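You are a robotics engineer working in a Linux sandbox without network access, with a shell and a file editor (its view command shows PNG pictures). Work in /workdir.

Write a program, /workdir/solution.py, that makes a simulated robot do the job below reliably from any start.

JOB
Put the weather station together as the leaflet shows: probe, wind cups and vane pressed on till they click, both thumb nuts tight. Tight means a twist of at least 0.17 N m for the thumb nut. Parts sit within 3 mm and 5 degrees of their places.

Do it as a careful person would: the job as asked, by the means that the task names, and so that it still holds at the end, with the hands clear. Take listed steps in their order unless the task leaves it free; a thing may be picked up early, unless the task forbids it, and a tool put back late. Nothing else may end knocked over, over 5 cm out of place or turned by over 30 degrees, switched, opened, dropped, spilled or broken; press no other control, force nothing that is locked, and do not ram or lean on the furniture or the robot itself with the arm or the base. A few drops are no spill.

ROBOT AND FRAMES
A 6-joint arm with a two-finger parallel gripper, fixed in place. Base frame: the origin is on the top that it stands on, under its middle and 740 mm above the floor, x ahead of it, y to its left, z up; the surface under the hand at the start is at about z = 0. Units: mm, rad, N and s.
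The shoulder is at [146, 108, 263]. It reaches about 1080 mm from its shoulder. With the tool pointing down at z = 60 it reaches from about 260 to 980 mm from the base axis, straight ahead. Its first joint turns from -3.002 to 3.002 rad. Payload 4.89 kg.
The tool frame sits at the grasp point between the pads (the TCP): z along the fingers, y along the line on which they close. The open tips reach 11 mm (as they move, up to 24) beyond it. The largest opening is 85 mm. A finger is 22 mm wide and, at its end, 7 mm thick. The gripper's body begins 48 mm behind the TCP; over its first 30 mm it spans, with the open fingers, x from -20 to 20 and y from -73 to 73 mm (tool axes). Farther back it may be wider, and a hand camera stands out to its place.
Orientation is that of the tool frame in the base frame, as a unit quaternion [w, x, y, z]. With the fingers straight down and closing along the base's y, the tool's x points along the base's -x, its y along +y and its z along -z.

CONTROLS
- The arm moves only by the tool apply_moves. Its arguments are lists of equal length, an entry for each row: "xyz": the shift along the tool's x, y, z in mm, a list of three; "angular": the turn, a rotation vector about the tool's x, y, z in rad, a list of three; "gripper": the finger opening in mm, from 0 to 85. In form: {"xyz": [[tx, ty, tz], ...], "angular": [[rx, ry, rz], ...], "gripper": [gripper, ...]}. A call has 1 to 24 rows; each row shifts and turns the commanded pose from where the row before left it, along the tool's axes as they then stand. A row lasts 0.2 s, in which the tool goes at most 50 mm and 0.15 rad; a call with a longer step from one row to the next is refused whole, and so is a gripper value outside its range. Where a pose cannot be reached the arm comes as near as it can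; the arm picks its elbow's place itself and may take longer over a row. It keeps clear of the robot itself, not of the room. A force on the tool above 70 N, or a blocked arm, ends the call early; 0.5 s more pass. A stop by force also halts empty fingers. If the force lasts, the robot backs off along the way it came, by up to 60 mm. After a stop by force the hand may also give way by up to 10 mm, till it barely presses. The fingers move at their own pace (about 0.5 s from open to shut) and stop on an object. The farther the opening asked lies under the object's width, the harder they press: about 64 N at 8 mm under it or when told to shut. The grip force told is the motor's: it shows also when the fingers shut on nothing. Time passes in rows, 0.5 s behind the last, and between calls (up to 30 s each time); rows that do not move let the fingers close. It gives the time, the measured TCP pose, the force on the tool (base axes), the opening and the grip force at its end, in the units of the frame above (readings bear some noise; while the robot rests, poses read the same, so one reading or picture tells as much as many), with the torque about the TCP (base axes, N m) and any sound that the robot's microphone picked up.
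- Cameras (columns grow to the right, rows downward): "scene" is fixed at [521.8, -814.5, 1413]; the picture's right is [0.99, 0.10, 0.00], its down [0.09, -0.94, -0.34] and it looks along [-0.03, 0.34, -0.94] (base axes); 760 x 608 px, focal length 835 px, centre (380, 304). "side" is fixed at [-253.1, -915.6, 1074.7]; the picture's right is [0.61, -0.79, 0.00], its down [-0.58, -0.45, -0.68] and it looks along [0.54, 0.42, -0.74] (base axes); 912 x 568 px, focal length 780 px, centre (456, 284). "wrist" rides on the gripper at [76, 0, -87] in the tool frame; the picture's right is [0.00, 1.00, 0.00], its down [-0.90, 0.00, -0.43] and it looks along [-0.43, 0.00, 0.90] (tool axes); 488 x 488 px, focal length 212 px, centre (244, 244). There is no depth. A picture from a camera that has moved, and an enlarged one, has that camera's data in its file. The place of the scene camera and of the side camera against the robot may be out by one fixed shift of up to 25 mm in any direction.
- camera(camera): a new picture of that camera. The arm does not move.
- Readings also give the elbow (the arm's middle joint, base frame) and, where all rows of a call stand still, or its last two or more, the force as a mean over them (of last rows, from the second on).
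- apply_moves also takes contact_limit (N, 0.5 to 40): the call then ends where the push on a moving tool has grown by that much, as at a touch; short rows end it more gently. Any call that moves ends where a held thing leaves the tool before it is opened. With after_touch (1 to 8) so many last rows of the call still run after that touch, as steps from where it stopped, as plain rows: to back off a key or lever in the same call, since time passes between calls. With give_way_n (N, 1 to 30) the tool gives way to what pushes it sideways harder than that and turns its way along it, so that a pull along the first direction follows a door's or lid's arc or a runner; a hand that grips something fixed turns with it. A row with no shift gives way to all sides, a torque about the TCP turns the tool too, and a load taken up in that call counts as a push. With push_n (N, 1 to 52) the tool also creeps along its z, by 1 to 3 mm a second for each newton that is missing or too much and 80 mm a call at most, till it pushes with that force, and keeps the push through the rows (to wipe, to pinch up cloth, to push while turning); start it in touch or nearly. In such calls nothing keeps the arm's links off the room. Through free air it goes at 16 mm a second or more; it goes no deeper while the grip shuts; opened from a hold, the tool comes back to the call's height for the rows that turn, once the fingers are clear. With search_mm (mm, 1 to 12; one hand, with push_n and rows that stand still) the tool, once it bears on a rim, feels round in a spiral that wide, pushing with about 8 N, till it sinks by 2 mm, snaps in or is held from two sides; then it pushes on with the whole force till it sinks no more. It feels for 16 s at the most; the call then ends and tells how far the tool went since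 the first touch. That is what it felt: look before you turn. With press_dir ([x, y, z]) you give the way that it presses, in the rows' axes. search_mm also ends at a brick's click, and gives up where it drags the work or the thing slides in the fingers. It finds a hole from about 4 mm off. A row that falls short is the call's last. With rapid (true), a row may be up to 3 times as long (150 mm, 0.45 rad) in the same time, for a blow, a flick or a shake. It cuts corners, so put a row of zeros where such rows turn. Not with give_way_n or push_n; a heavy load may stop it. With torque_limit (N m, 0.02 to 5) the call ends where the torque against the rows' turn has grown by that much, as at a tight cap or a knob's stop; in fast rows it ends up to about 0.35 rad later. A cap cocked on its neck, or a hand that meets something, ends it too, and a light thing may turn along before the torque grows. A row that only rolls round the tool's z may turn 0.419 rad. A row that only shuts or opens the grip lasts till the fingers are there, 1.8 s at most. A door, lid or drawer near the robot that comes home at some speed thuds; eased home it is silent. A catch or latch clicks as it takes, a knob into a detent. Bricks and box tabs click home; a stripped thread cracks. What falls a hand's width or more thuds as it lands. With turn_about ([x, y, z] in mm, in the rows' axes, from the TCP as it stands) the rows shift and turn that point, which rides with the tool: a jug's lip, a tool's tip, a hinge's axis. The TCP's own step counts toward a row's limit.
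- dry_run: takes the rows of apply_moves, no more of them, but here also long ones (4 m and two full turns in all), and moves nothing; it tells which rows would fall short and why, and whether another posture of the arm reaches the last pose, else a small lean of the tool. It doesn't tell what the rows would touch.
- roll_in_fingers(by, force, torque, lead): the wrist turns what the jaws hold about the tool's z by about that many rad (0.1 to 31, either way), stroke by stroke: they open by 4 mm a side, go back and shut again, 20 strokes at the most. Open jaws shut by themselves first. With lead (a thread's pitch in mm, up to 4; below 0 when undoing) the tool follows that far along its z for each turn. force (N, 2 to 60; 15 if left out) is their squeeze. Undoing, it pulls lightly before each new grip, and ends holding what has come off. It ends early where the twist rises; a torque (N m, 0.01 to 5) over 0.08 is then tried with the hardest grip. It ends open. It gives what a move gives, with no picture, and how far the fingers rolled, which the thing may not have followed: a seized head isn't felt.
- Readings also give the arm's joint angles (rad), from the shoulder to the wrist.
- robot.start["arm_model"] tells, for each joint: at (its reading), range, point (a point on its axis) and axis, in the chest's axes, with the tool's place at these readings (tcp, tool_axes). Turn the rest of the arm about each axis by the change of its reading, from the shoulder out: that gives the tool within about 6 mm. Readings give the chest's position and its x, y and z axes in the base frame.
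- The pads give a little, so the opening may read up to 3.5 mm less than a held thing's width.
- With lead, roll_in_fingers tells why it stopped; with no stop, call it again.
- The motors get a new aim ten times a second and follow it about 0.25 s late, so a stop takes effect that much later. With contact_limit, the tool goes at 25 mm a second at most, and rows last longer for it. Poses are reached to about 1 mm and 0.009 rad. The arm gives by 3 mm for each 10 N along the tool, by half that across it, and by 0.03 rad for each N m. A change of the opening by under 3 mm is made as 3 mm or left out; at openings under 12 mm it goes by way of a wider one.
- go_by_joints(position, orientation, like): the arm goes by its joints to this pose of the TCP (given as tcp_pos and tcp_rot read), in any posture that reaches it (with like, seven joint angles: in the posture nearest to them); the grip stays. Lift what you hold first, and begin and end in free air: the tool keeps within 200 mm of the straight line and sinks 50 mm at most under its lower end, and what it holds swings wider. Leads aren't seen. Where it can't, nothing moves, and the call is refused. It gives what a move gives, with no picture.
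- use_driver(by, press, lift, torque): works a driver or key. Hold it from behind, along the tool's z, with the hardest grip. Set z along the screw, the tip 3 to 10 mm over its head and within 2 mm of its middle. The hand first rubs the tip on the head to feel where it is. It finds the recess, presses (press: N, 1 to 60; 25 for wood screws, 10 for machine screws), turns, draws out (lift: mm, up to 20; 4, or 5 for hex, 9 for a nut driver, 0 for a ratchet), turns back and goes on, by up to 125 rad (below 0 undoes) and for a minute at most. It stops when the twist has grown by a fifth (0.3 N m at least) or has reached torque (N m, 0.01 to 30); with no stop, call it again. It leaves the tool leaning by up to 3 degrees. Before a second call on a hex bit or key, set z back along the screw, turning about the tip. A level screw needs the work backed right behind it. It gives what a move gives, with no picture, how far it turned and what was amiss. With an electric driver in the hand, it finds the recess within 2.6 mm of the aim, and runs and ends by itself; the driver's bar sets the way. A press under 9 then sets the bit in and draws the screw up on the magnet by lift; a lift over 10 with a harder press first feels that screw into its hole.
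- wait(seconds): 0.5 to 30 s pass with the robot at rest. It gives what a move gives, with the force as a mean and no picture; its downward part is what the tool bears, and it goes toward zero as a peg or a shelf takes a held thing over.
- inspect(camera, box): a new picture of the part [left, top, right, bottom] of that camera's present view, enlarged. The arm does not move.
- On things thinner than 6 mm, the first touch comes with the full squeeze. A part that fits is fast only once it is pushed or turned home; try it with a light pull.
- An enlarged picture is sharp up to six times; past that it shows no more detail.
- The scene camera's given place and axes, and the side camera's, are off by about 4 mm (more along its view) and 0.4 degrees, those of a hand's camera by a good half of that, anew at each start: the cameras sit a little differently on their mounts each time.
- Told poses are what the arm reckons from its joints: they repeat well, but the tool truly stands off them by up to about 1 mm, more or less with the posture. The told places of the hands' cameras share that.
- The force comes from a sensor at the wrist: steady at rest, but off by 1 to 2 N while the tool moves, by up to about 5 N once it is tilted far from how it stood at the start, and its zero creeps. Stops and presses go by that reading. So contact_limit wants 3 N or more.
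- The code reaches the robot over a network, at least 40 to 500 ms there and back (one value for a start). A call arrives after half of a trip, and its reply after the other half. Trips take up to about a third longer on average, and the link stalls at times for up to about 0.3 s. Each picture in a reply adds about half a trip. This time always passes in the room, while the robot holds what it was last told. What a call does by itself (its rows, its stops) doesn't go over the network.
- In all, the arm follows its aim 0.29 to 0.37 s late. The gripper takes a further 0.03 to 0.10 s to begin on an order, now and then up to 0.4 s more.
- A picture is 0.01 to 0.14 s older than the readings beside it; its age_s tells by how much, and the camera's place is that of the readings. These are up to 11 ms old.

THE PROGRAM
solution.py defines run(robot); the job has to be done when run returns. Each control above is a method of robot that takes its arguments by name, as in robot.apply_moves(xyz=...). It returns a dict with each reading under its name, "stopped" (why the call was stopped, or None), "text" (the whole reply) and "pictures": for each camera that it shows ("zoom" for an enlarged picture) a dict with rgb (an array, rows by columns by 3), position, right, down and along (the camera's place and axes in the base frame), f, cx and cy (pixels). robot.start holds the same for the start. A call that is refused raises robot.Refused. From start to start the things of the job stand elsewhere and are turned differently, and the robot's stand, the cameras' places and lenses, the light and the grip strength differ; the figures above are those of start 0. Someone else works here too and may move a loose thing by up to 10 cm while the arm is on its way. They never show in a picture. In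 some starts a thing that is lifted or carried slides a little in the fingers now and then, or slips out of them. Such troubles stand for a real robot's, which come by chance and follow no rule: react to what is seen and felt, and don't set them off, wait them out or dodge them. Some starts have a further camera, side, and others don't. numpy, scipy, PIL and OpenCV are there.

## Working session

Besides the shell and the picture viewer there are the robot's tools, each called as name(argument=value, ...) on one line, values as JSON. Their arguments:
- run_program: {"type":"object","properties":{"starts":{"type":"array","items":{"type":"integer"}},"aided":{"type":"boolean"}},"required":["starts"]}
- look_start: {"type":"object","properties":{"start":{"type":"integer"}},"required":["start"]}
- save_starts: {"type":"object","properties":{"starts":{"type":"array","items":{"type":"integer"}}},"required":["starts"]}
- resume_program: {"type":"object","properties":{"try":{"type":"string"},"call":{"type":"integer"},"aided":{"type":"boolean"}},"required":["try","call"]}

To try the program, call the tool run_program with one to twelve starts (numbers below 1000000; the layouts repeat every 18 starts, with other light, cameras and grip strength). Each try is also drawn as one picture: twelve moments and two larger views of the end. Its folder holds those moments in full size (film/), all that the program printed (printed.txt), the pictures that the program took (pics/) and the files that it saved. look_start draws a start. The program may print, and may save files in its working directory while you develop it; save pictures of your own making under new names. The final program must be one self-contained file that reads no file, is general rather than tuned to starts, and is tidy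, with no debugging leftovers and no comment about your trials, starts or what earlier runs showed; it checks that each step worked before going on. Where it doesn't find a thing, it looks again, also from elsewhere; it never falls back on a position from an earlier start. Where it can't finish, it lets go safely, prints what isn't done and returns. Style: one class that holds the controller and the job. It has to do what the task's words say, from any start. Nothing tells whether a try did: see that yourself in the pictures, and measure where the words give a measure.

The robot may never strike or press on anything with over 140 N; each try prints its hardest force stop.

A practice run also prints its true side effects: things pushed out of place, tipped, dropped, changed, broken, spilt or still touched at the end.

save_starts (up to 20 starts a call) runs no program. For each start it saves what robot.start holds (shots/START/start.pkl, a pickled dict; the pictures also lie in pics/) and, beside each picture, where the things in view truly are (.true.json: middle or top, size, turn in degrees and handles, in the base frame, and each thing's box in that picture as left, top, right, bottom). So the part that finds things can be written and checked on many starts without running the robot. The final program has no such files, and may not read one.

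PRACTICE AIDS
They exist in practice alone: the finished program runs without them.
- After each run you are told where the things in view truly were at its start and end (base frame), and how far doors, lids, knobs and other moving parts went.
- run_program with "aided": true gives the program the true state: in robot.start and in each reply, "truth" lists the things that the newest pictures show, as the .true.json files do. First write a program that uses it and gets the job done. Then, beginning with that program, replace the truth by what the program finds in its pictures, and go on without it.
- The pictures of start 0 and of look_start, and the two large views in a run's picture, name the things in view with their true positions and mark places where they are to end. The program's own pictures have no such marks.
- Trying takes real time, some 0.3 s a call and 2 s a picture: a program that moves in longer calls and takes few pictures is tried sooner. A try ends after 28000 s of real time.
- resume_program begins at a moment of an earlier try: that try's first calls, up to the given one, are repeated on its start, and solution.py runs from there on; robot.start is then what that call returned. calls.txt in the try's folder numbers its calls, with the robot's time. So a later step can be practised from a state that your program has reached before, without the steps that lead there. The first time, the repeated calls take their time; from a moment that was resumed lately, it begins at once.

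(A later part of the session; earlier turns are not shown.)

```bash
cd /workdir; cat dev/hooks.py dev/e6.py; grep -n "" runs/055_start239/log.txt | sed -n '/STATE s9/,$p' | cut -c1-260 | head -120
```

```text
# ================= dev hooks
import pickle, time, os
np.set_printoptions(suppress=True)
_fit=fit_edges; _N=[0]; _LOG=[]
def fit_edges(views,solids,locate,spread,slack):
    v,share=_fit(views,solids,locate,spread,slack)
    import inspect as _i
    who=_i.stack()[1].function
    if _i.stack()[2].function=='measure_among' and len(_i.stack()[2].frame.f_locals['starts'])>1 and who=='measure': return v,share
    for view in views[:4]:
        frame,cam=locate(v,view); w=SimpleNamespace(**{**vars(view),'frame':cam})
        im=view.rgb.copy(); s=visible_edges(w,solids,frame); m=match_edges(w,solids,frame,.5)
        for p,q,wt,sc in zip(s.pixels,m.pixels,m.weight,m.scale):
            ok=wt>.1 and norm(p-q)/sc<max(.3,1/sc)
            cv2.circle(im,tuple((p*8).astype(int)),10,(0,255,0) if ok else (255,0,255),-1,cv2.LINE_AA,3)
        cv2.putText(im,f'{_N[0]} {who} {share:.2f}',(4,16),0,.55,(255,255,0),2)
        cv2.imwrite(f'fit{_N[0]:03d}.jpg',im[...,::-1]); _N[0]+=1
    log(f'  fit{_N[0]-1} {who} {share:.2f}',np.round(v[:3],2),np.round(v[3:6],3),np.round(v[6:],3) if len(v)>6 else '')
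    return v,share
def log(*a):
    with open('log.txt','a') as f: print(*a,file=f)
class Spy:
    def __init__(s,r): s._r=r; s.start=r.start; s.Refused=r.Refused; s.n=0; s.last=r.start
    def __getattr__(s,name):
        f=getattr(s._r,name)
        def g(**k):
            r=f(**k); s.n+=1; s.last=r
            if name not in('camera','inspect'):
                o={a:b for a,b in k.items() if a not in('xyz','angular','gripper')}
                if r.get('stopped') or 'heard' in r or name!='apply_moves':
                    log(f"  #{s.n} t{r.get('t')} {name} {o} z{r.get('tcp_pos')} F{r.get('ft_force')} T{r.get('torque')} w{r.get('gripper_width')} stop={str(r.get('stopped')).replace('the force on the tool changed by as much as was asked','TOUCH').split(';')[0]}",{a:b for a,b in r.items() if a not in KNOWN and not a.startswith('stopped')})
            return r
        return g
KNOWN={'t','tcp_pos','tcp_rot','ft_force','torque','gripper_width','gripper_force','joint angles','elbow',"joints allow a turn about the tool's z of",'stopped','text','pictures','truth','chest position','chest axes'}
def truths(A,kind):
    T=A.robot.last.get('truth') or []
    if isinstance(T,dict): T=T['things']
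    return [(t['centre'],t['yaw'],t['tilt']) for t in T if t['name'].split()[-1]==kind]
def keep(A,name):
    A.ncall=A.robot.n; d={k:v for k,v in vars(A).items() if k not in('robot','troubles') and not callable(v)}
    pickle.dump(d,open(f'state_{name}.pkl','wb')); log('STATE',name,'call',A.robot.n)
def begin(robot):
    if 'scene' in robot.start.get('pictures',{}) and robot.start.get('t',1)==0: return Assembler(Spy(robot)),None
    run_,name=open('/workdir/dev/resume.txt').read().split()
    A=Assembler.__new__(Assembler); vars(A).update(pickle.load(open(f'/workdir/runs/{run_}/state_{name}.pkl','rb'))); A.robot=Spy(robot); A.troubles=(RuntimeError,ValueError,robot.Refused); A.robot.n=A.ncall if hasattr(A,'ncall') else 0
    return A,name

_among=Assembler.measure_among
def measure_among(self,thing,views,starts,slack):
    ok=_among(self,thing,views,starts,slack)
    if len(starts)>1:
        def among(): fit_edges([altered(v,hiders=v.hiders+shape_of(*[b for b in self.built() if apart(b.frame,thing.frame)>4])) for v in views],PARTS[thing.kind].shape,lambda v,seen:(thing.frame,seen.frame),(FIXED,)*3,1)
        among(); log('  among',round(thing.score,2),'lean',np.degrees(lean_of(thing.frame)).round(1))
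    return ok
Assembler.measure_among=measure_among


# full job with logging; FAST skips the run-down of the nuts
FAST=True
def _wrap(name):
    f=getattr(Assembler,name)
    def g(self,*a,**k):
        t0=time.time()
        if name=='fit': keep(self,f's{self.done}')
        log(f'>{name}',*[getattr(x,'name',getattr(x,'kind',x if isinstance(x,str) else '')) for x in a],f'#{self.robot.n}')
        try: r=f(self,*a,**k)
        except Exception as e:
            log(f'!{name}',repr(e)[:200],'tcp',self.tool[:3,3].round(),'F',self.force); raise
        if name=='check_part': log('  seen',(inverse(self.station.frame)@r.frame)[:3,3].round(1),np.degrees(yaw_of(self.fitted[-1].frame)).round(1),*(['lean',np.degrees(lean_of(r.frame)).round(1),[t[2] for t in truths(self,'probe')]] if r.kind=='probe' else []),'fast',self.fitted[-1].fast)
        if name=='find': log('  at',middle_of(r).round(),'r',norm((middle_of(r)-SHOULDER)[:2]).round())
        if name=='pick': log('  width',self.width,'lean',np.degrees(PI-lean_of(self.tool)).round())
        if name=='set_on': log('  height',(inverse(self.station.frame@a[1])@self.held_thing().frame)[:3,3].round(1))
        if name=='feel_top': log('  top',round(r,2))
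        if name=='check_leaflet' and self.leaflet: log('  leaflet',self.leaflet.frame[:2,3].round(1),np.degrees(yaw_of(self.leaflet.frame)).round(1))
        if name=='prepare': log('  station',self.station.frame[:3,3].round(1),np.degrees(yaw_of(self.station.frame)).round(2),[(t.kind,middle_of(t)[:2].round().tolist(),round(float(t.score),2)) for t in self.things+[self.leaflet] if t])
        if name in('fit','prepare'): log(f'  real {time.time()-t0:.0f}')
        return r
    setattr(Assembler,name,g)
for _n in 'slide_station prepare fit find pick put_down set_on check_station press check_part press_home feel_top tighten recover survey drag uncover calibrate check_leaflet clear_shoulder slide put_leaflet_back make_way'.split():
    if hasattr(Assembler,_n): _wrap(_n)
def run(robot):
    A,at=begin(robot)
    if FAST:
        for i,s in enumerate(STEPS):
            if s.kind=='nut': STEPS[i]=altered(s,fastening=None,seat=raised(s.seat,s.rest),rest=0,rise=s.rise-s.rest)
    if at: A.prepare=lambda:None
    try: A.work()
    except Exception:
        import traceback; log(traceback.format_exc()[-900:]); print('CRASH')
    if 'truth' in robot.start:
        A.robot.camera(camera='scene'); T=A.robot.last['truth']; T=T['things'] if isinstance(T,dict) else T
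        log('TRUTH',[(t['name'].split()[-1],t['tilt']) for t in T if t['tilt']])
256:STATE s9 call 402
257:>fit wind vane #402
258:>find vane #402
259:  fit93 measure 0.69 [ 0.71 -1.03  0.03] [-0.017  0.011 -0.028] 
260:  at [330. -81.  14.] r 282.0
261:>pick vane  #406
262:  fit94 measure 0.79 [-0.47  0.54  0.05] [ 0.002 -0.003 -0.009] 
263:  fit95 refit 0.91 [-0.47  0.35  0.57] [-0.001 -0.011  0.02 ] 
264:  width 21.6 lean 8.0
265:>put_down wind vane #417
266:  #420 t665.7 apply_moves {'contact_limit': 4} z[89.7, -785.7, 27.8] F[0.2, -0.1, -0.1] T[0.0, 0.0, 0.0] w21.6 stop=stopped in row 1: TOUCH {}
267:>find vane #422
268:  fit96 measure 0.61 [-1.39 -0.57 -0.01] [-0.019  0.023  0.021] 
269:  at [  99. -799.   14.] r 800.0
270:>pick vane  #426
271:  fit97 measure 0.66 [-0.17 -0.16 -0.04] [ 0.002 -0.016 -0.005] 
272:  fit98 refit 0.73 [-0.61  0.04  0.45] [-0.004  0.006  0.009] 
273:  width 21.2 lean 11.0
274:>set_on wind vane  #437
275:>check_station wind vane  #437
276:  fit99 measure 0.59 [ 1.33 -0.22  0.  ] [ 0. -0. -0.] 
277:  fit100 refit 0.84 [ 1.49  0.44 -1.18] [-0.015  0.024 -0.007] 
278:  fit101 refit 0.26 [0. 0. 0.] [ 0. -0.  0.] 
279:  #449 t709.6 apply_moves {'contact_limit': 7} z[318.8, -249.9, 139.3] F[-1.2, -2.3, 2.1] T[-0.05, -0.12, -0.36] w21.2 stop=stopped in row 1: TOUCH {}
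280:  height [0.3 0.1 1.9]
281:>check_part wind vane #451
282:  fit102 among 0.66 [0. 0. 0.] [] 
283:  among 0.66 lean 0.0
284:  seen [195.4   0.6  96.6] 150.6 fast False
285:>pick vane  #453
286:  fit103 measure 0.67 [ 0.24 -0.02 -0.  ] [ 0.     0.    -0.002] 
287:  fit104 refit 0.74 [-0.42  0.05 -0.05] [-0.008  0.001 -0.003] 
288:  width 21.2 lean 25.0
289:>set_on wind vane  #467
290:>check_station wind vane  #467
291:  fit105 measure 0.63 [-0.81  0.15 -0.  ] [-0. -0.  0.] 
292:  fit106 refit 0.45 [ 0.26  0.33 -0.11] [0.012 0.012 0.008] 
293:  fit107 refit 0.30 [0. 0. 0.] [ 0.  0. -0.] 
294:  fit108 refit 0.43 [ 6.05  0.15 -2.11] [ 0.004 -0.078 -0.036] 
295:  fit109 refit 0.35 [10.28 -0.6  -5.42] [ 0.013 -0.025 -0.016] 
296:  fit110 refit 0.37 [ 6.21 -0.61 -0.51] [ 0.005 -0.197 -0.012] 
297:  fit111 refit 0.47 [ 5.   -0.11 -4.99] [ 0.03   0.07  -0.017] 
298:  fit112 refit 0.48 [ 6.01  0.03 -4.55] [ 0.001 -0.025  0.   ] 
299:  fit113 refit 0.29 [0.56 0.45 0.44] [-0.001 -0.103 -0.044] 
300:  fit114 refit 0.47 [ 3.81 -0.06 -4.24] [ 0.03   0.077 -0.019] 
301:  fit115 refit 0.52 [ 4.3   0.26 -3.88] [ 0.006 -0.038 -0.   ] 
302:  fit116 refit 0.28 [ 5.52 -0.07 -3.25] [ 0.002 -0.067 -0.043] 
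303:  fit117 refit 0.44 [ 3.2  -0.25 -3.16] [ 0.012  0.08  -0.004] 
304:  fit118 refit 0.51 [ 1.1   0.05 -4.77] [ 0.002 -0.025  0.001] 
305:  fit119 refit 0.38 [ 5.4  -0.25 -8.01] [ 0.023  0.041 -0.03 ] 
306:  fit120 refit 0.56 [ 3.5   0.05 -1.73] [-0.003 -0.122 -0.026] 
307:  fit121 refit 0.66 [ 0.27  0.57 -5.4 ] [ 0.026 -0.032  0.006] 
308:  fit122 refit 0.29 [ 1.33 -0.21 -3.2 ] [ 0.014  0.003 -0.036] 
309:  fit123 refit 0.34 [ 3.71 -0.39 -1.45] [-0.001 -0.081 -0.034] 
310:  fit124 refit 0.47 [ 0.99 -0.2   0.23] [ 0.028 -0.099 -0.012] 
311:  fit125 refit 0.25 [ 0.96 -0.58 -2.63] [ 0.011  0.015 -0.014] 
312:  #476 t757.8 apply_moves {'contact_limit': 7} z[297.4, -251.7, 152.2] F[1.3, 0.7, -0.6] T[0.0, -0.19, -0.09] w21.2 stop=stopped in row 1: TOUCH {}
313:>check_station wind vane  #477
314:  fit126 measure 0.77 [ 0.47  0.15 -0.  ] [-0.  0. -0.] 
315:  fit127 refit 0.69 [ 0.75 -0.43 -1.3 ] [ 0.004 -0.029  0.003] 
316:  fit128 refit 0.21 [-0. -0. -0.] [ 0. -0. -0.] 
317:  #482 t765.2 apply_moves {'contact_limit': 5} z[297.2, -252.6, 159.3] F[-1.6, 0.4, -0.4] T[-0.04, -0.08, -0.08] w21.2 stop=stopped in row 1: TOUCH {}
318:  fit129 refit 0.72 [ 0.04  0.02 -0.54] [-0.004 -0.001  0.001] 
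319:  fit130 refit 0.59 [-0.  0. -0.] [-0. -0.  0.] 
320:  #486 t769.1 apply_moves {'contact_limit': 5} z[297.1, -252.8, 159.7] F[-1.0, -0.2, -0.7] T[0.03, -0.15, -0.1] w21.2 stop=stopped in row 1: TOUCH {}
321:  fit131 refit 0.77 [ 0.76  0.   -0.36] [-0.001 -0.002  0.   ] 
322:  fit132 refit 0.60 [0. 0. 0.] [-0.  0.  0.] 
323:  #490 t772.9 apply_moves {'contact_limit': 5} z[298.0, -251.8, 160.5] F[-1.1, 0.0, -0.3] T[-0.02, -0.18, -0.12] w21.2 stop=stopped in row 1: TOUCH {}
324:  fit133 refit 0.68 [ 0.53  0.04 -0.56] [-0.003 -0.03  -0.   ] 
325:  fit134 refit 0.44 [-0.  0. -0.] [-0. -0.  0.] 
326:  #494 t776.6 apply_moves {'contact_limit': 5} z[298.8, -252.4, 160.4] F[-1.5, 0.0, -0.2] T[0.02, -0.14, -0.1] w21.6 stop=stopped in row 1: TOUCH {}
327:  fit135 refit 0.63 [-0.06 -0.4  -0.14] [-0.001  0.001  0.003] 
328:  fit136 refit 0.59 [-0. -0. -0.] [ 0. -0. -0.] 
329:  #498 t780.4 apply_moves {'contact_limit': 5} z[297.3, -252.4, 159.7] F[-1.0, -0.7, -0.4] T[0.07, -0.18, -0.11] w21.2 stop=stopped in row 1: TOUCH {}
330:  fit137 refit 0.54 [-0.22  0.02 -0.26] [-0.005 -0.016 -0.001] 
331:  fit138 refit 0.45 [0. 0. 0.] [-0. -0.  0.] 
332:  fit139 refit 0.47 [ 4.54  0.28 -1.7 ] [-0.015  0.005 -0.008] 
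333:  fit140 refit 0.52 [ 4.9  -0.31 -0.74] [ 0.011 -0.066 -0.015] 
334:  fit141 refit 0.68 [ 0.34 -0.13  5.22] [-0.001 -0.173  0.009] 
335:  fit142 refit 0.60 [ 0.07 -0.02 -2.79] [-0.016  0.134 -0.009] 
336:  fit143 refit 0.67 [ 1.63 -0.06 -2.79] [-0.006 -0.007  0.003] 
337:  fit144 refit 0.40 [ 7.14 -0.41 -7.25] [ 0.019 -0.058  0.018] 
338:  fit145 refit 0.42 [ 1.8   0.34 -2.34] [-0.009  0.084 -0.013] 
339:  fit146 refit 0.68 [-0.06  0.04 -0.79] [-0.011 -0.041 -0.005] 
340:  fit147 refit 0.25 [ 5.42  0.38 -3.92] [ 0.009 -0.051 -0.025] 
341:  fit148 refit 0.62 [ 0.07 -0.15 -1.2 ] [-0.015  0.036 -0.024] 
342:  fit149 refit 0.54 [-0.32 -0.38  1.82] [ 0.007 -0.041 -0.005] 
343:  fit150 refit 0.25 [ 6.22 -0.4  -4.26] [ 0.021 -0.035 -0.018] 
344:  fit151 refit 0.58 [-0.28 -0.03 -1.99] [-0.017  0.042 -0.021] 
345:  fit152 refit 0.59 [-0.63 -0.2  -1.82] [-0.012 -0.125 -0.013] 
346:  fit153 refit 0.29 [ 3.02 -0.24 -3.11] [ 0.014 -0.04  -0.024] 
347:  fit154 refit 0.61 [-0.67 -0.74 -3.  ] [-0.027 -0.016 -0.033] 
348:  fit155 refit 0.24 [-0.87  0.25 -0.88] [-0.007 -0.027  0.001] 
349:  fit156 refit 0.28 [ 2.46 -0.43 -3.36] [ 0.021 -0.051 -0.02 ] 
350:  #503 t787.8 apply_moves {'contact_limit': 7} z[297.7, -253.5, 151.1] F[-0.8, 0.5, -0.2] T[0.0, -0.19, -0.12] w21.2 stop=stopped in row 1: TOUCH {}
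351:  fit157 refit 0.68 [ 0.62 -0.24 -0.13] [-0.001 -0.023  0.003] 
352:  fit158 refit 0.51 [-0.  0. -0.] [ 0. -0. -0.] 
353:  #507 t792.1 apply_moves {'contact_limit': 5} z[298.0, -250.6, 161.5] F[-1.0, -0.3, 1.2] T[-0.05, -0.17, -0.12] w21.2 stop=stopped in row 1: TOUCH {}
354:!set_on RuntimeError('the wind vane would not go on') tcp [ 298. -252.  164.] F [-1.1 -0.1 -0.3]
355:>recover wind vane #508
356:  fit159 measure 0.66 [-1.01 -0.74 -0.  ] [-0.     0.    -0.007] 
357:>put_down wind vane #512
358:!put_down RuntimeError('there is nowhere to put the vane down') tcp [ 300. -420.  374.] F [ 0.1 -0.1 -0.6]
359:!recover RuntimeError('there is nowhere to put the vane down') tcp [ 300. -420.  374.] F [ 0.1 -0.1 -0.6]
360:>recover wind vane #512
361:  fit160 measure 0.68 [-0.56 -0.17 -0.  ] [-0.     0.    -0.009] 
362:>put_down wind vane #516
363:!put_down RuntimeError('there is nowhere to put the vane down') tcp [ 311. -416.  376.] F [-0.3 -0.2 -0.5]
364:!recover RuntimeError('there is nowhere to put the vane down') tcp [ 311. -416.  376.] F [-0.3 -0.2 -0.5]
365:>recover wind vane #516
366:  fit161 measure 0.55 [-0.75  0.04 -0.  ] [ 0.     0.    -0.006] 
367:>put_down wind vane #520
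368:!put_down RuntimeError('there is nowhere to put the vane down') tcp [ 320. -408.  375.] F [-0.2 -0.4 -0.4]
369:!recover RuntimeError('there is nowhere to put the vane down') tcp [ 320. -408.  375.] F [-0.2 -0.4 -0.4]
370:>recover wind vane #520
371:  fit162 measure 0.63 [0.3  2.47 0.  ] [-0.     0.    -0.009] 
372:>put_down wind vane #524
373:!put_down RuntimeError('there is nowhere to put the vane down') tcp [ 322. -397.  375.] F [-0.2 -0.3 -0.6]
374:!recover RuntimeError('there is nowhere to put the vane down') tcp [ 322. -397.  375.] F [-0.2 -0.3 -0.6]
375:!fit RuntimeError('the wind vane could not be fitted') tcp [ 322. -397.  375.] F [-0.2 -0.3 -0.6]
```

```bash
cd /workdir; cat dev/src/10_geom.py dev/src/30_vision.py; cat dev/load.py dev/fm.py
```

```text
"""Assembles the weather station: probe, louver plates, lid, thumb nuts, funnel, cups and vane.

Parts are found by colour and outline, measured by fitting their edges in enlarged pictures of
the hand camera, measured again in the fingers, and set in place by touch.
Lengths are in mm, angles in rad, forces in N; poses are 4 x 4 matrices.
"""
from contextlib import suppress
from functools import lru_cache
from itertools import islice, product
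from types import SimpleNamespace

import cv2
import numpy as np
from scipy.spatial.distance import cdist
from scipy.spatial.transform import Rotation

PI = np.pi
X, Y, Z = np.eye(3)
COMPASS = np.array([(np.cos(angle), np.sin(angle), 0) for angle in (np.arange(16) + .5) * PI / 8])


def altered(record, **changes):
    return SimpleNamespace(**{**vars(record), **changes})


# ---------------------------------------------------------------- poses

def pose(at=(0, 0, 0), turn=(0, 0, 0)):
    """The pose with this place and this rotation vector."""
    out = np.eye(4)
    out[:3, :3] = cv2.Rodrigues(np.array(turn, float))[0]
    out[:3, 3] = at
    return out


def spin(axis, angle):
    return pose(turn=axis * angle)


def inverse(frame):
    out = np.eye(4)
    out[:3, :3] = frame[:3, :3].T
    out[:3, 3] = -frame[:3, :3].T @ frame[:3, 3]
    return out


def carry(frame, points):
    return np.asarray(points, float) @ frame[:3, :3].T + frame[:3, 3]


def turn_of(frame):
    return Rotation.from_matrix(frame[:3, :3]).as_rotvec()


def yaw_of(frame):
    return np.arctan2(frame[1, 0], frame[0, 0])


def lean_of(frame):
    """The angle between a frame's z and the vertical."""
    return np.arccos(np.clip(frame[2, 2], -1, 1))


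def askew(frame):
    """Whether a frame is tipped somewhat, from upright or from upside down."""
    return .5 < abs(frame[2, 2]) < .9999


def wrap(angle, period=2 * PI):
    return (angle + period / 2) % period - period / 2


def norm(vector):
    return np.linalg.norm(vector, axis=-1)


def unit(vector):
    return vector / np.maximum(norm(vector), 1e-9)[..., None]


def apart(a, b):
    return norm(a[:3, 3] - b[:3, 3])


def raised(frame, height):
    return pose(Z * height) @ frame


def backed(tool, distance):
    return tool @ pose(Z * -distance)


def nudged(frame, pivot, values):
    """The frame shifted by values[:3] and turned by values[3:], along and about the axes of `pivot`."""
    return pivot @ pose(values[:3], values[3:6]) @ inverse(pivot) @ frame


def by_pose(function):
    """Wraps a function of a pose so that it is worked out only once for each pose."""
    known = {}

    def lookup(frame):
        key = (frame.round(2) + 0.).tobytes()
        if key not in known:
            known[key] = function(frame)
        return known[key]

    return lookup


def between(a, b, share):
    out = a @ pose(turn=share * turn_of(inverse(a) @ b))
    out[:3, 3] = a[:3, 3] + share * (b[:3, 3] - a[:3, 3])
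    return out


# ---------------------------------------------------------------- shapes

def solid(z, r, colour=None, half=(0, 0), at=(0, 0, 0), turn=(0, 0, 0), low=None, top=None, side=None):
    """A cone, cylinder or rounded box: the rectangle `half`, widened by r, between the heights z.

    low, top and side mark its lower rim, upper rim and flanks as edges to be looked for:
    -1 darker inside than outside, 1 lighter inside, 0 any change of colour.
    """
    z, r, frame = np.broadcast_to(z, 2).astype(float), np.broadcast_to(r, 2).astype(float), pose(at, turn)
    return SimpleNamespace(z=z, r=r, colour=colour, half=np.array(half, float), frame=frame, low=low, top=top, side=side,
                           middle=carry(frame, Z * z.mean()), size=np.hypot(norm(half) + r.max(), np.ptp(z) / 2))


def bar(start, end, r, **looks):
    """A solid that runs from one point to another."""
    way = np.subtract(end, start, dtype=float)
    turn = unit(np.cross(Z, way)) * np.arccos(way[2] / norm(way))
    return solid((0, norm(way)), r, at=start, turn=turn, **looks)


def rim(body, end, count=48):
    """Points, tangents and outward directions round one end of a solid, in the solid's frame."""
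    angle = (np.arange(count) + .5) * 2 * PI / count
    out = np.c_[np.cos(angle), np.sin(angle), 0 * angle]
    corner = np.r_[body.half, 0]
    points = np.sign(out) * corner + body.r[end] * out
    if body.half.any():
        share = np.linspace(-.95, .95, count // 3)[:, None]
        points, out = [points[1::3]], [out[1::3]]
        for way, along in ((X, Y), (-X, Y), (Y, X), (-Y, X)):
            points.append(way * (corner + body.r[end]) + share * along * corner)
            out.append(way + 0 * share)
        points, out = np.vstack(points), np.vstack(out)
    return points + Z * body.z[end], np.cross(Z, out), out


def flanks(body, eye):
    """Points, tangents and outward directions on the two outlines of a cone seen from the eye."""
    slope = (body.r[1] - body.r[0]) / (body.z[1] - body.z[0])
    radius = body.r[0] + slope * (eye[2] - body.z[0])
    spread = np.arccos(np.clip(radius / max(norm(eye[:2]), 1e-6), -1, 1))
    share = np.tile(np.linspace(.08, .92, 10), 2)[:, None]
    angle = np.arctan2(eye[1], eye[0]) + np.repeat([spread, -spread], 10)
    out = np.c_[np.cos(angle), np.sin(angle), 0 * angle]
    points = out * (body.r[0] + share * np.ptp(body.z) * slope) + Z * (body.z[0] + share * np.ptp(body.z))
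    return points, unit(Z + slope * out), out


def corners(body):
    """Points whose convex hull is the solid."""
    ends = [np.sign(COMPASS) * np.append(body.half, 0) + r * COMPASS + Z * z for z, r in zip(body.z, body.r)]
    return carry(body.frame, np.vstack(ends))


def depth_in(body, points):
    """Roughly how far points lie inside a solid; below zero they are outside."""
    local = carry(inverse(body.frame), points)
    over = np.abs(local[..., :2]) - body.half
    across = norm(np.maximum(over, 0)) + np.minimum(over.max(-1), 0) - np.interp(local[..., 2], body.z, body.r)
    along = np.maximum(body.z[0] - local[..., 2], local[..., 2] - body.z[1])
    return -np.hypot(np.maximum(across, 0), np.maximum(along, 0)) - np.minimum(np.maximum(across, along), 0)


def placed(frame, solids):
    return [altered(body, frame=frame @ body.frame, middle=carry(frame, body.middle)) for body in solids]


def grown(solids, margin):
    return [altered(body, z=body.z + (-margin, margin), r=body.r + margin, size=body.size + 2 * margin) for body in solids]


def edges_of(solids, eye):
    """The marked edges as rows of point, tangent, outward direction and tone."""
    rows = []
    for body in solids:
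        found = [(rim(body, end), tone) for end, tone in enumerate((body.low, body.top)) if tone is not None]
        if body.side is not None:
            found.append((flanks(body, carry(inverse(body.frame), eye)), body.side))
        turn = body.frame[:3, :3].T
        rows += [np.c_[carry(body.frame, p), t @ turn, o @ turn, np.full(len(p), tone)] for (p, t, o), tone in found]
    return np.vstack(rows)


def in_sight(points, eye, solids, margin=0.):
    """Which points no solid hides from the eye."""
    steps = np.r_[.6, 1.2, 2, 3, np.arange(4.5, 40, 2), np.arange(40, 130, 4)]
    toward = unit(eye - points)
    rays = points[:, None] + toward[:, None] * steps[:, None]
    seen = np.ones(len(points), bool)
    for body in solids:
        if np.ptp(body.z) > 0:
            near = seen & (norm(np.cross(body.middle - points, toward)) < body.size + margin)
            if near.any():
                seen[near] = depth_in(body, rays[near]).max(1) < .05 - margin
    return seen


# ---------------------------------------------------------------- pictures and edges

def make_view(picture, fix=np.eye(4)):
    """A picture with its camera; `fix` is the camera's true pose in its told frame."""
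    told = pose(picture["position"], Rotation.from_matrix(
        np.array([picture["right"], picture["down"], picture["along"]]).T).as_rotvec())
    return SimpleNamespace(rgb=np.ascontiguousarray(picture["rgb"][..., :3]), told=told, frame=told @ fix,
                           f=picture["f"], centre=np.array([picture["cx"], picture["cy"]]) - .5,
                           shown=np.ones(picture["rgb"].shape[:2], np.float32), hiders=[], slopes={})


def project(view, points, frame=None):
    local = carry(inverse(view.frame if frame is None else frame), points)
    return view.centre + view.f * local[..., :2] / np.maximum(local[..., 2:], 1)


def back_project(view, pixels, height):
    """Where the rays through these pixels meet the level plane at this height."""
    flat = (np.asarray(pixels, float) - view.centre) / view.f
    rays = np.concatenate([flat, np.ones(flat.shape[:-1] + (1,))], -1) @ view.frame[:3, :3].T
    return view.frame[:3, 3] + rays * (height - view.frame[2, 3]) / np.minimum(rays[..., 2:], -1e-3)


def in_picture(view, pixels, border=2):
    return ((pixels >= border) & (pixels < np.array(view.rgb.shape[1::-1]) - border - 1)).all(-1)


def edge_strength(view, pixels, normals, tones, blur):
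    """The step of colour across the normals at these pixels (rows: edges, columns: trial places)."""
    if blur not in view.slopes:
        image = cv2.GaussianBlur(np.sqrt(view.rgb.astype(np.float32) + 6) * 16, (0, 0), blur)
        view.slopes[blur] = [cv2.Sobel(image, cv2.CV_32F, dx, 1 - dx, ksize=1) * 1.25 * blur for dx in (1, 0)]
    maps = pixels.astype(np.float32)
    normals = normals.astype(np.float32)
    step = sum(cv2.remap(slope, maps, None, cv2.INTER_LINEAR) * normals[..., i, None]
               for i, slope in enumerate(view.slopes[blur]))
    signed = np.maximum(-tones[:, None] * step.mean(-1), 0)
    return np.where(tones[:, None] == 0, np.sqrt((step ** 2).mean(-1)), signed)


def visible_edges(view, solids, frame):
    """The edge samples of a shape that the view shows, with their pixels and normals there."""
    eye = carry(inverse(frame), view.frame[:3, 3])
    rows = edges_of(solids, eye)
    index = np.flatnonzero(in_picture(view, project(view, carry(frame, rows[:, :3])), 4))
    index = index[in_sight(rows[index, :3], eye, solids)]
    index = index[in_sight(carry(frame, rows[index, :3]), view.frame[:3, 3], view.hiders, 1.)]
    rows = rows[index]
    pixels, ahead, outward = (project(view, carry(frame, rows[:, :3] + .2 * shift))
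                              for shift in (0, rows[:, 3:6], rows[:, 6:9]))
    normals = unit((ahead - pixels)[:, ::-1] * (1, -1))
    normals *= np.where((normals * (outward - pixels)).sum(1) < 0, -1, 1)[:, None]
    scale = view.f / norm(rows[:, :3] - eye)
    return SimpleNamespace(points=rows[:, :3], tones=rows[:, 9], pixels=pixels, normals=normals, scale=scale,
                           index=index, eye=eye)


def match_edges(view, solids, frame, reach):
    """Moves each visible edge sample to the best colour step within `reach` mm across it."""
    seen = visible_edges(view, solids, frame)
    seen.weight = np.zeros(len(seen.points))
    if len(seen.points):
        span = max(3, int(reach * np.median(seen.scale) + 1.5))
        offsets = np.arange(-span, span + 1.)
        trial = seen.pixels[:, None] + seen.normals[:, None] * offsets[:, None]
        step = edge_strength(view, trial, seen.normals[:, None], seen.tones, 1.2)
        peak = (step[:, 1:-1] >= step[:, :-2]) & (step[:, 1:-1] > step[:, 2:])
        merit = peak * np.sqrt(step[:, 1:-1]) * np.exp(-.6 * (offsets[1:-1] / span) ** 2)
        best, row = merit.argmax(1) + 1, np.arange(len(step))
        left, middle, right = step[row, best - 1], step[row, best], step[row, best + 1]
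        shift = offsets[best] + np.clip(.5 * (left - right) / np.minimum(left - 2 * middle + right, -1e-6), -1, 1)
        seen.pixels = seen.pixels + seen.normals * shift[:, None]
        seen.weight = peak[row, best - 1] * np.clip((middle - 3) / 22, 0, 1)
    return seen


def fit_edges(views, solids, locate, spread, slack):
    """Fits parameters, zero at first and good to `spread`, to the edges in the views.

    locate(parameters, view) gives the poses of the shape and of the camera; at first the edges lie within
    `slack` mm of their places. Returns the parameters and the share of the edges that were found in place.
    """
    spread = np.array(spread, float)
    guess, share = np.zeros(len(spread)), 0.
    for reach in np.geomspace(1.3 * slack, .5, 4 + int(np.log2(slack))):
        matches = []
        for view in views:
            frame, camera = locate(guess * spread, view)
            matches.append(match_edges(altered(view, frame=camera), solids, frame, reach))
        weight = np.concatenate([seen.weight for seen in matches])
        if (weight > 0).sum() < 12:
            return guess * spread, 0.

        def misses(values):
            out = []
            for each, seen in zip(views, matches):
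                shape, camera = locate(values * spread, each)
                off = project(each, carry(shape, seen.points), camera) - seen.pixels
                out.append((off * seen.normals).sum(1) / seen.scale)
            return np.concatenate(out)

        miss, grain = misses(guess), 1 / np.concatenate([seen.scale for seen in matches])
        slope = np.array([misses(guess + 1e-3 * way) - miss for way in np.eye(len(guess))]).T * 1e3
        step = np.zeros(len(guess))
        for width in reach * np.array([1, .6, .4, .3, .25, .25]):
            trust = weight / (1 + ((miss + slope @ step) / np.maximum(width, grain / 2)) ** 2) ** 2 / .3 ** 2
            matrix = slope.T @ (trust[:, None] * slope) + np.eye(len(guess))
            step = -np.linalg.solve(matrix, slope.T @ (trust * miss) + guess)
        guess = guess + step
        share = np.mean((weight > .1) & (np.abs(miss + slope @ step) < np.maximum(.3, grain)))
    return guess * spread, share
import sys,pickle,json,glob,time,os
os.environ['OPENBLAS_NUM_THREADS']='1'
for _f in sorted(glob.glob('/workdir/dev/src/*.py')): exec(compile(open(_f).read(),_f,'exec'))
sys.path.insert(0,'/workdir/dev'); from mont import mont
NAMES={'base':'station'}
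def truth(s):
    T={}
    for k in range(s%18,54,18):
      for f in glob.glob(f'/workdir/shots/{k}/pics/*.true.json'):
        for t in json.load(open(f))['things']:
            n=t['name'].split()[-1]; t['kind']=NAMES.get(n,n)
            if not any(o['kind']==t['kind'] and norm(np.array(o['centre'])-t['centre'])<5 for o in T.values()): T[(n,tuple(t['centre']))]=t
    return list(T.values())
def start(s): return pickle.load(open(f'/workdir/shots/{s}/start.pkl','rb'))
def draw(view,things):
    im=view.rgb.copy()
    for t in things:
        for b in PARTS[t.kind].shape:
            cv2.polylines(im,[cv2.convexHull((project(view,carry(t.frame,corners(b)))*8).astype(np.int32))],True,(255,255,0),1,cv2.LINE_AA,3)
        cv2.putText(im,f"{t.kind[:3]}{getattr(t,'score',0)*100:.0f}",tuple((project(view,middle_of(t))+(8,-8)).astype(int)),0,.45,(255,0,255),1)
    return im
def overlay(view,solids,frame,reach=.5):
    im=view.rgb.copy(); s=visible_edges(view,solids,frame); m=match_edges(view,solids,frame,reach)
    for p,q,w,sc in zip(s.pixels,m.pixels,m.weight,m.scale):
        ok=w>.1 and norm(p-q)/sc<max(.3,1/sc)
        cv2.circle(im,tuple((p*8).astype(int)),10,(0,255,0) if ok else (255,0,255),-1,cv2.LINE_AA,3)
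    return im

def pic_of(run,k):
    """the program's picture behind overlay k"""
    d=f'/workdir/runs/{run}'; o=cv2.resize(cv2.imread(f'{d}/fit{k:03d}.jpg'),(48,48),interpolation=cv2.INTER_AREA).astype(float)
    if d not in _TH: _TH[d]={f:cv2.resize(cv2.imread(f),(48,48),interpolation=cv2.INTER_AREA) for f in glob.glob(d+'/pics/*.png')}
    f=min(_TH[d],key=lambda f:np.median(np.abs(_TH[d][f]-o))+.1*np.abs(_TH[d][f]-o).mean())
    p=json.load(open(f[:-4]+'.json')); p['rgb']=cv2.imread(f)[...,::-1].copy(); return p
_TH={}
def state(run,k): return SimpleNamespace(**pickle.load(open(f'/workdir/runs/{run}/state_s{k}.pkl','rb')))

LOOSE=[k for k in PARTS if k not in('station','leaflet')]
import sys,glob,cv2; sys.path.insert(0,'/workdir/dev'); from mont import mont
ims=[]
for spec in sys.argv[3:]:
    run,st,ks=spec.split(':'); d=glob.glob(f'/workdir/runs/{int(run):03d}_start{st}')[0]
    ims+=[cv2.imread(f'{d}/fit{int(k):03d}.jpg') for k in ks.split(',')]
mont([i[...,::-1] for i in ims if i is not None],'/workdir/dev/view/a.png',int(sys.argv[1]),int(sys.argv[2]))
```

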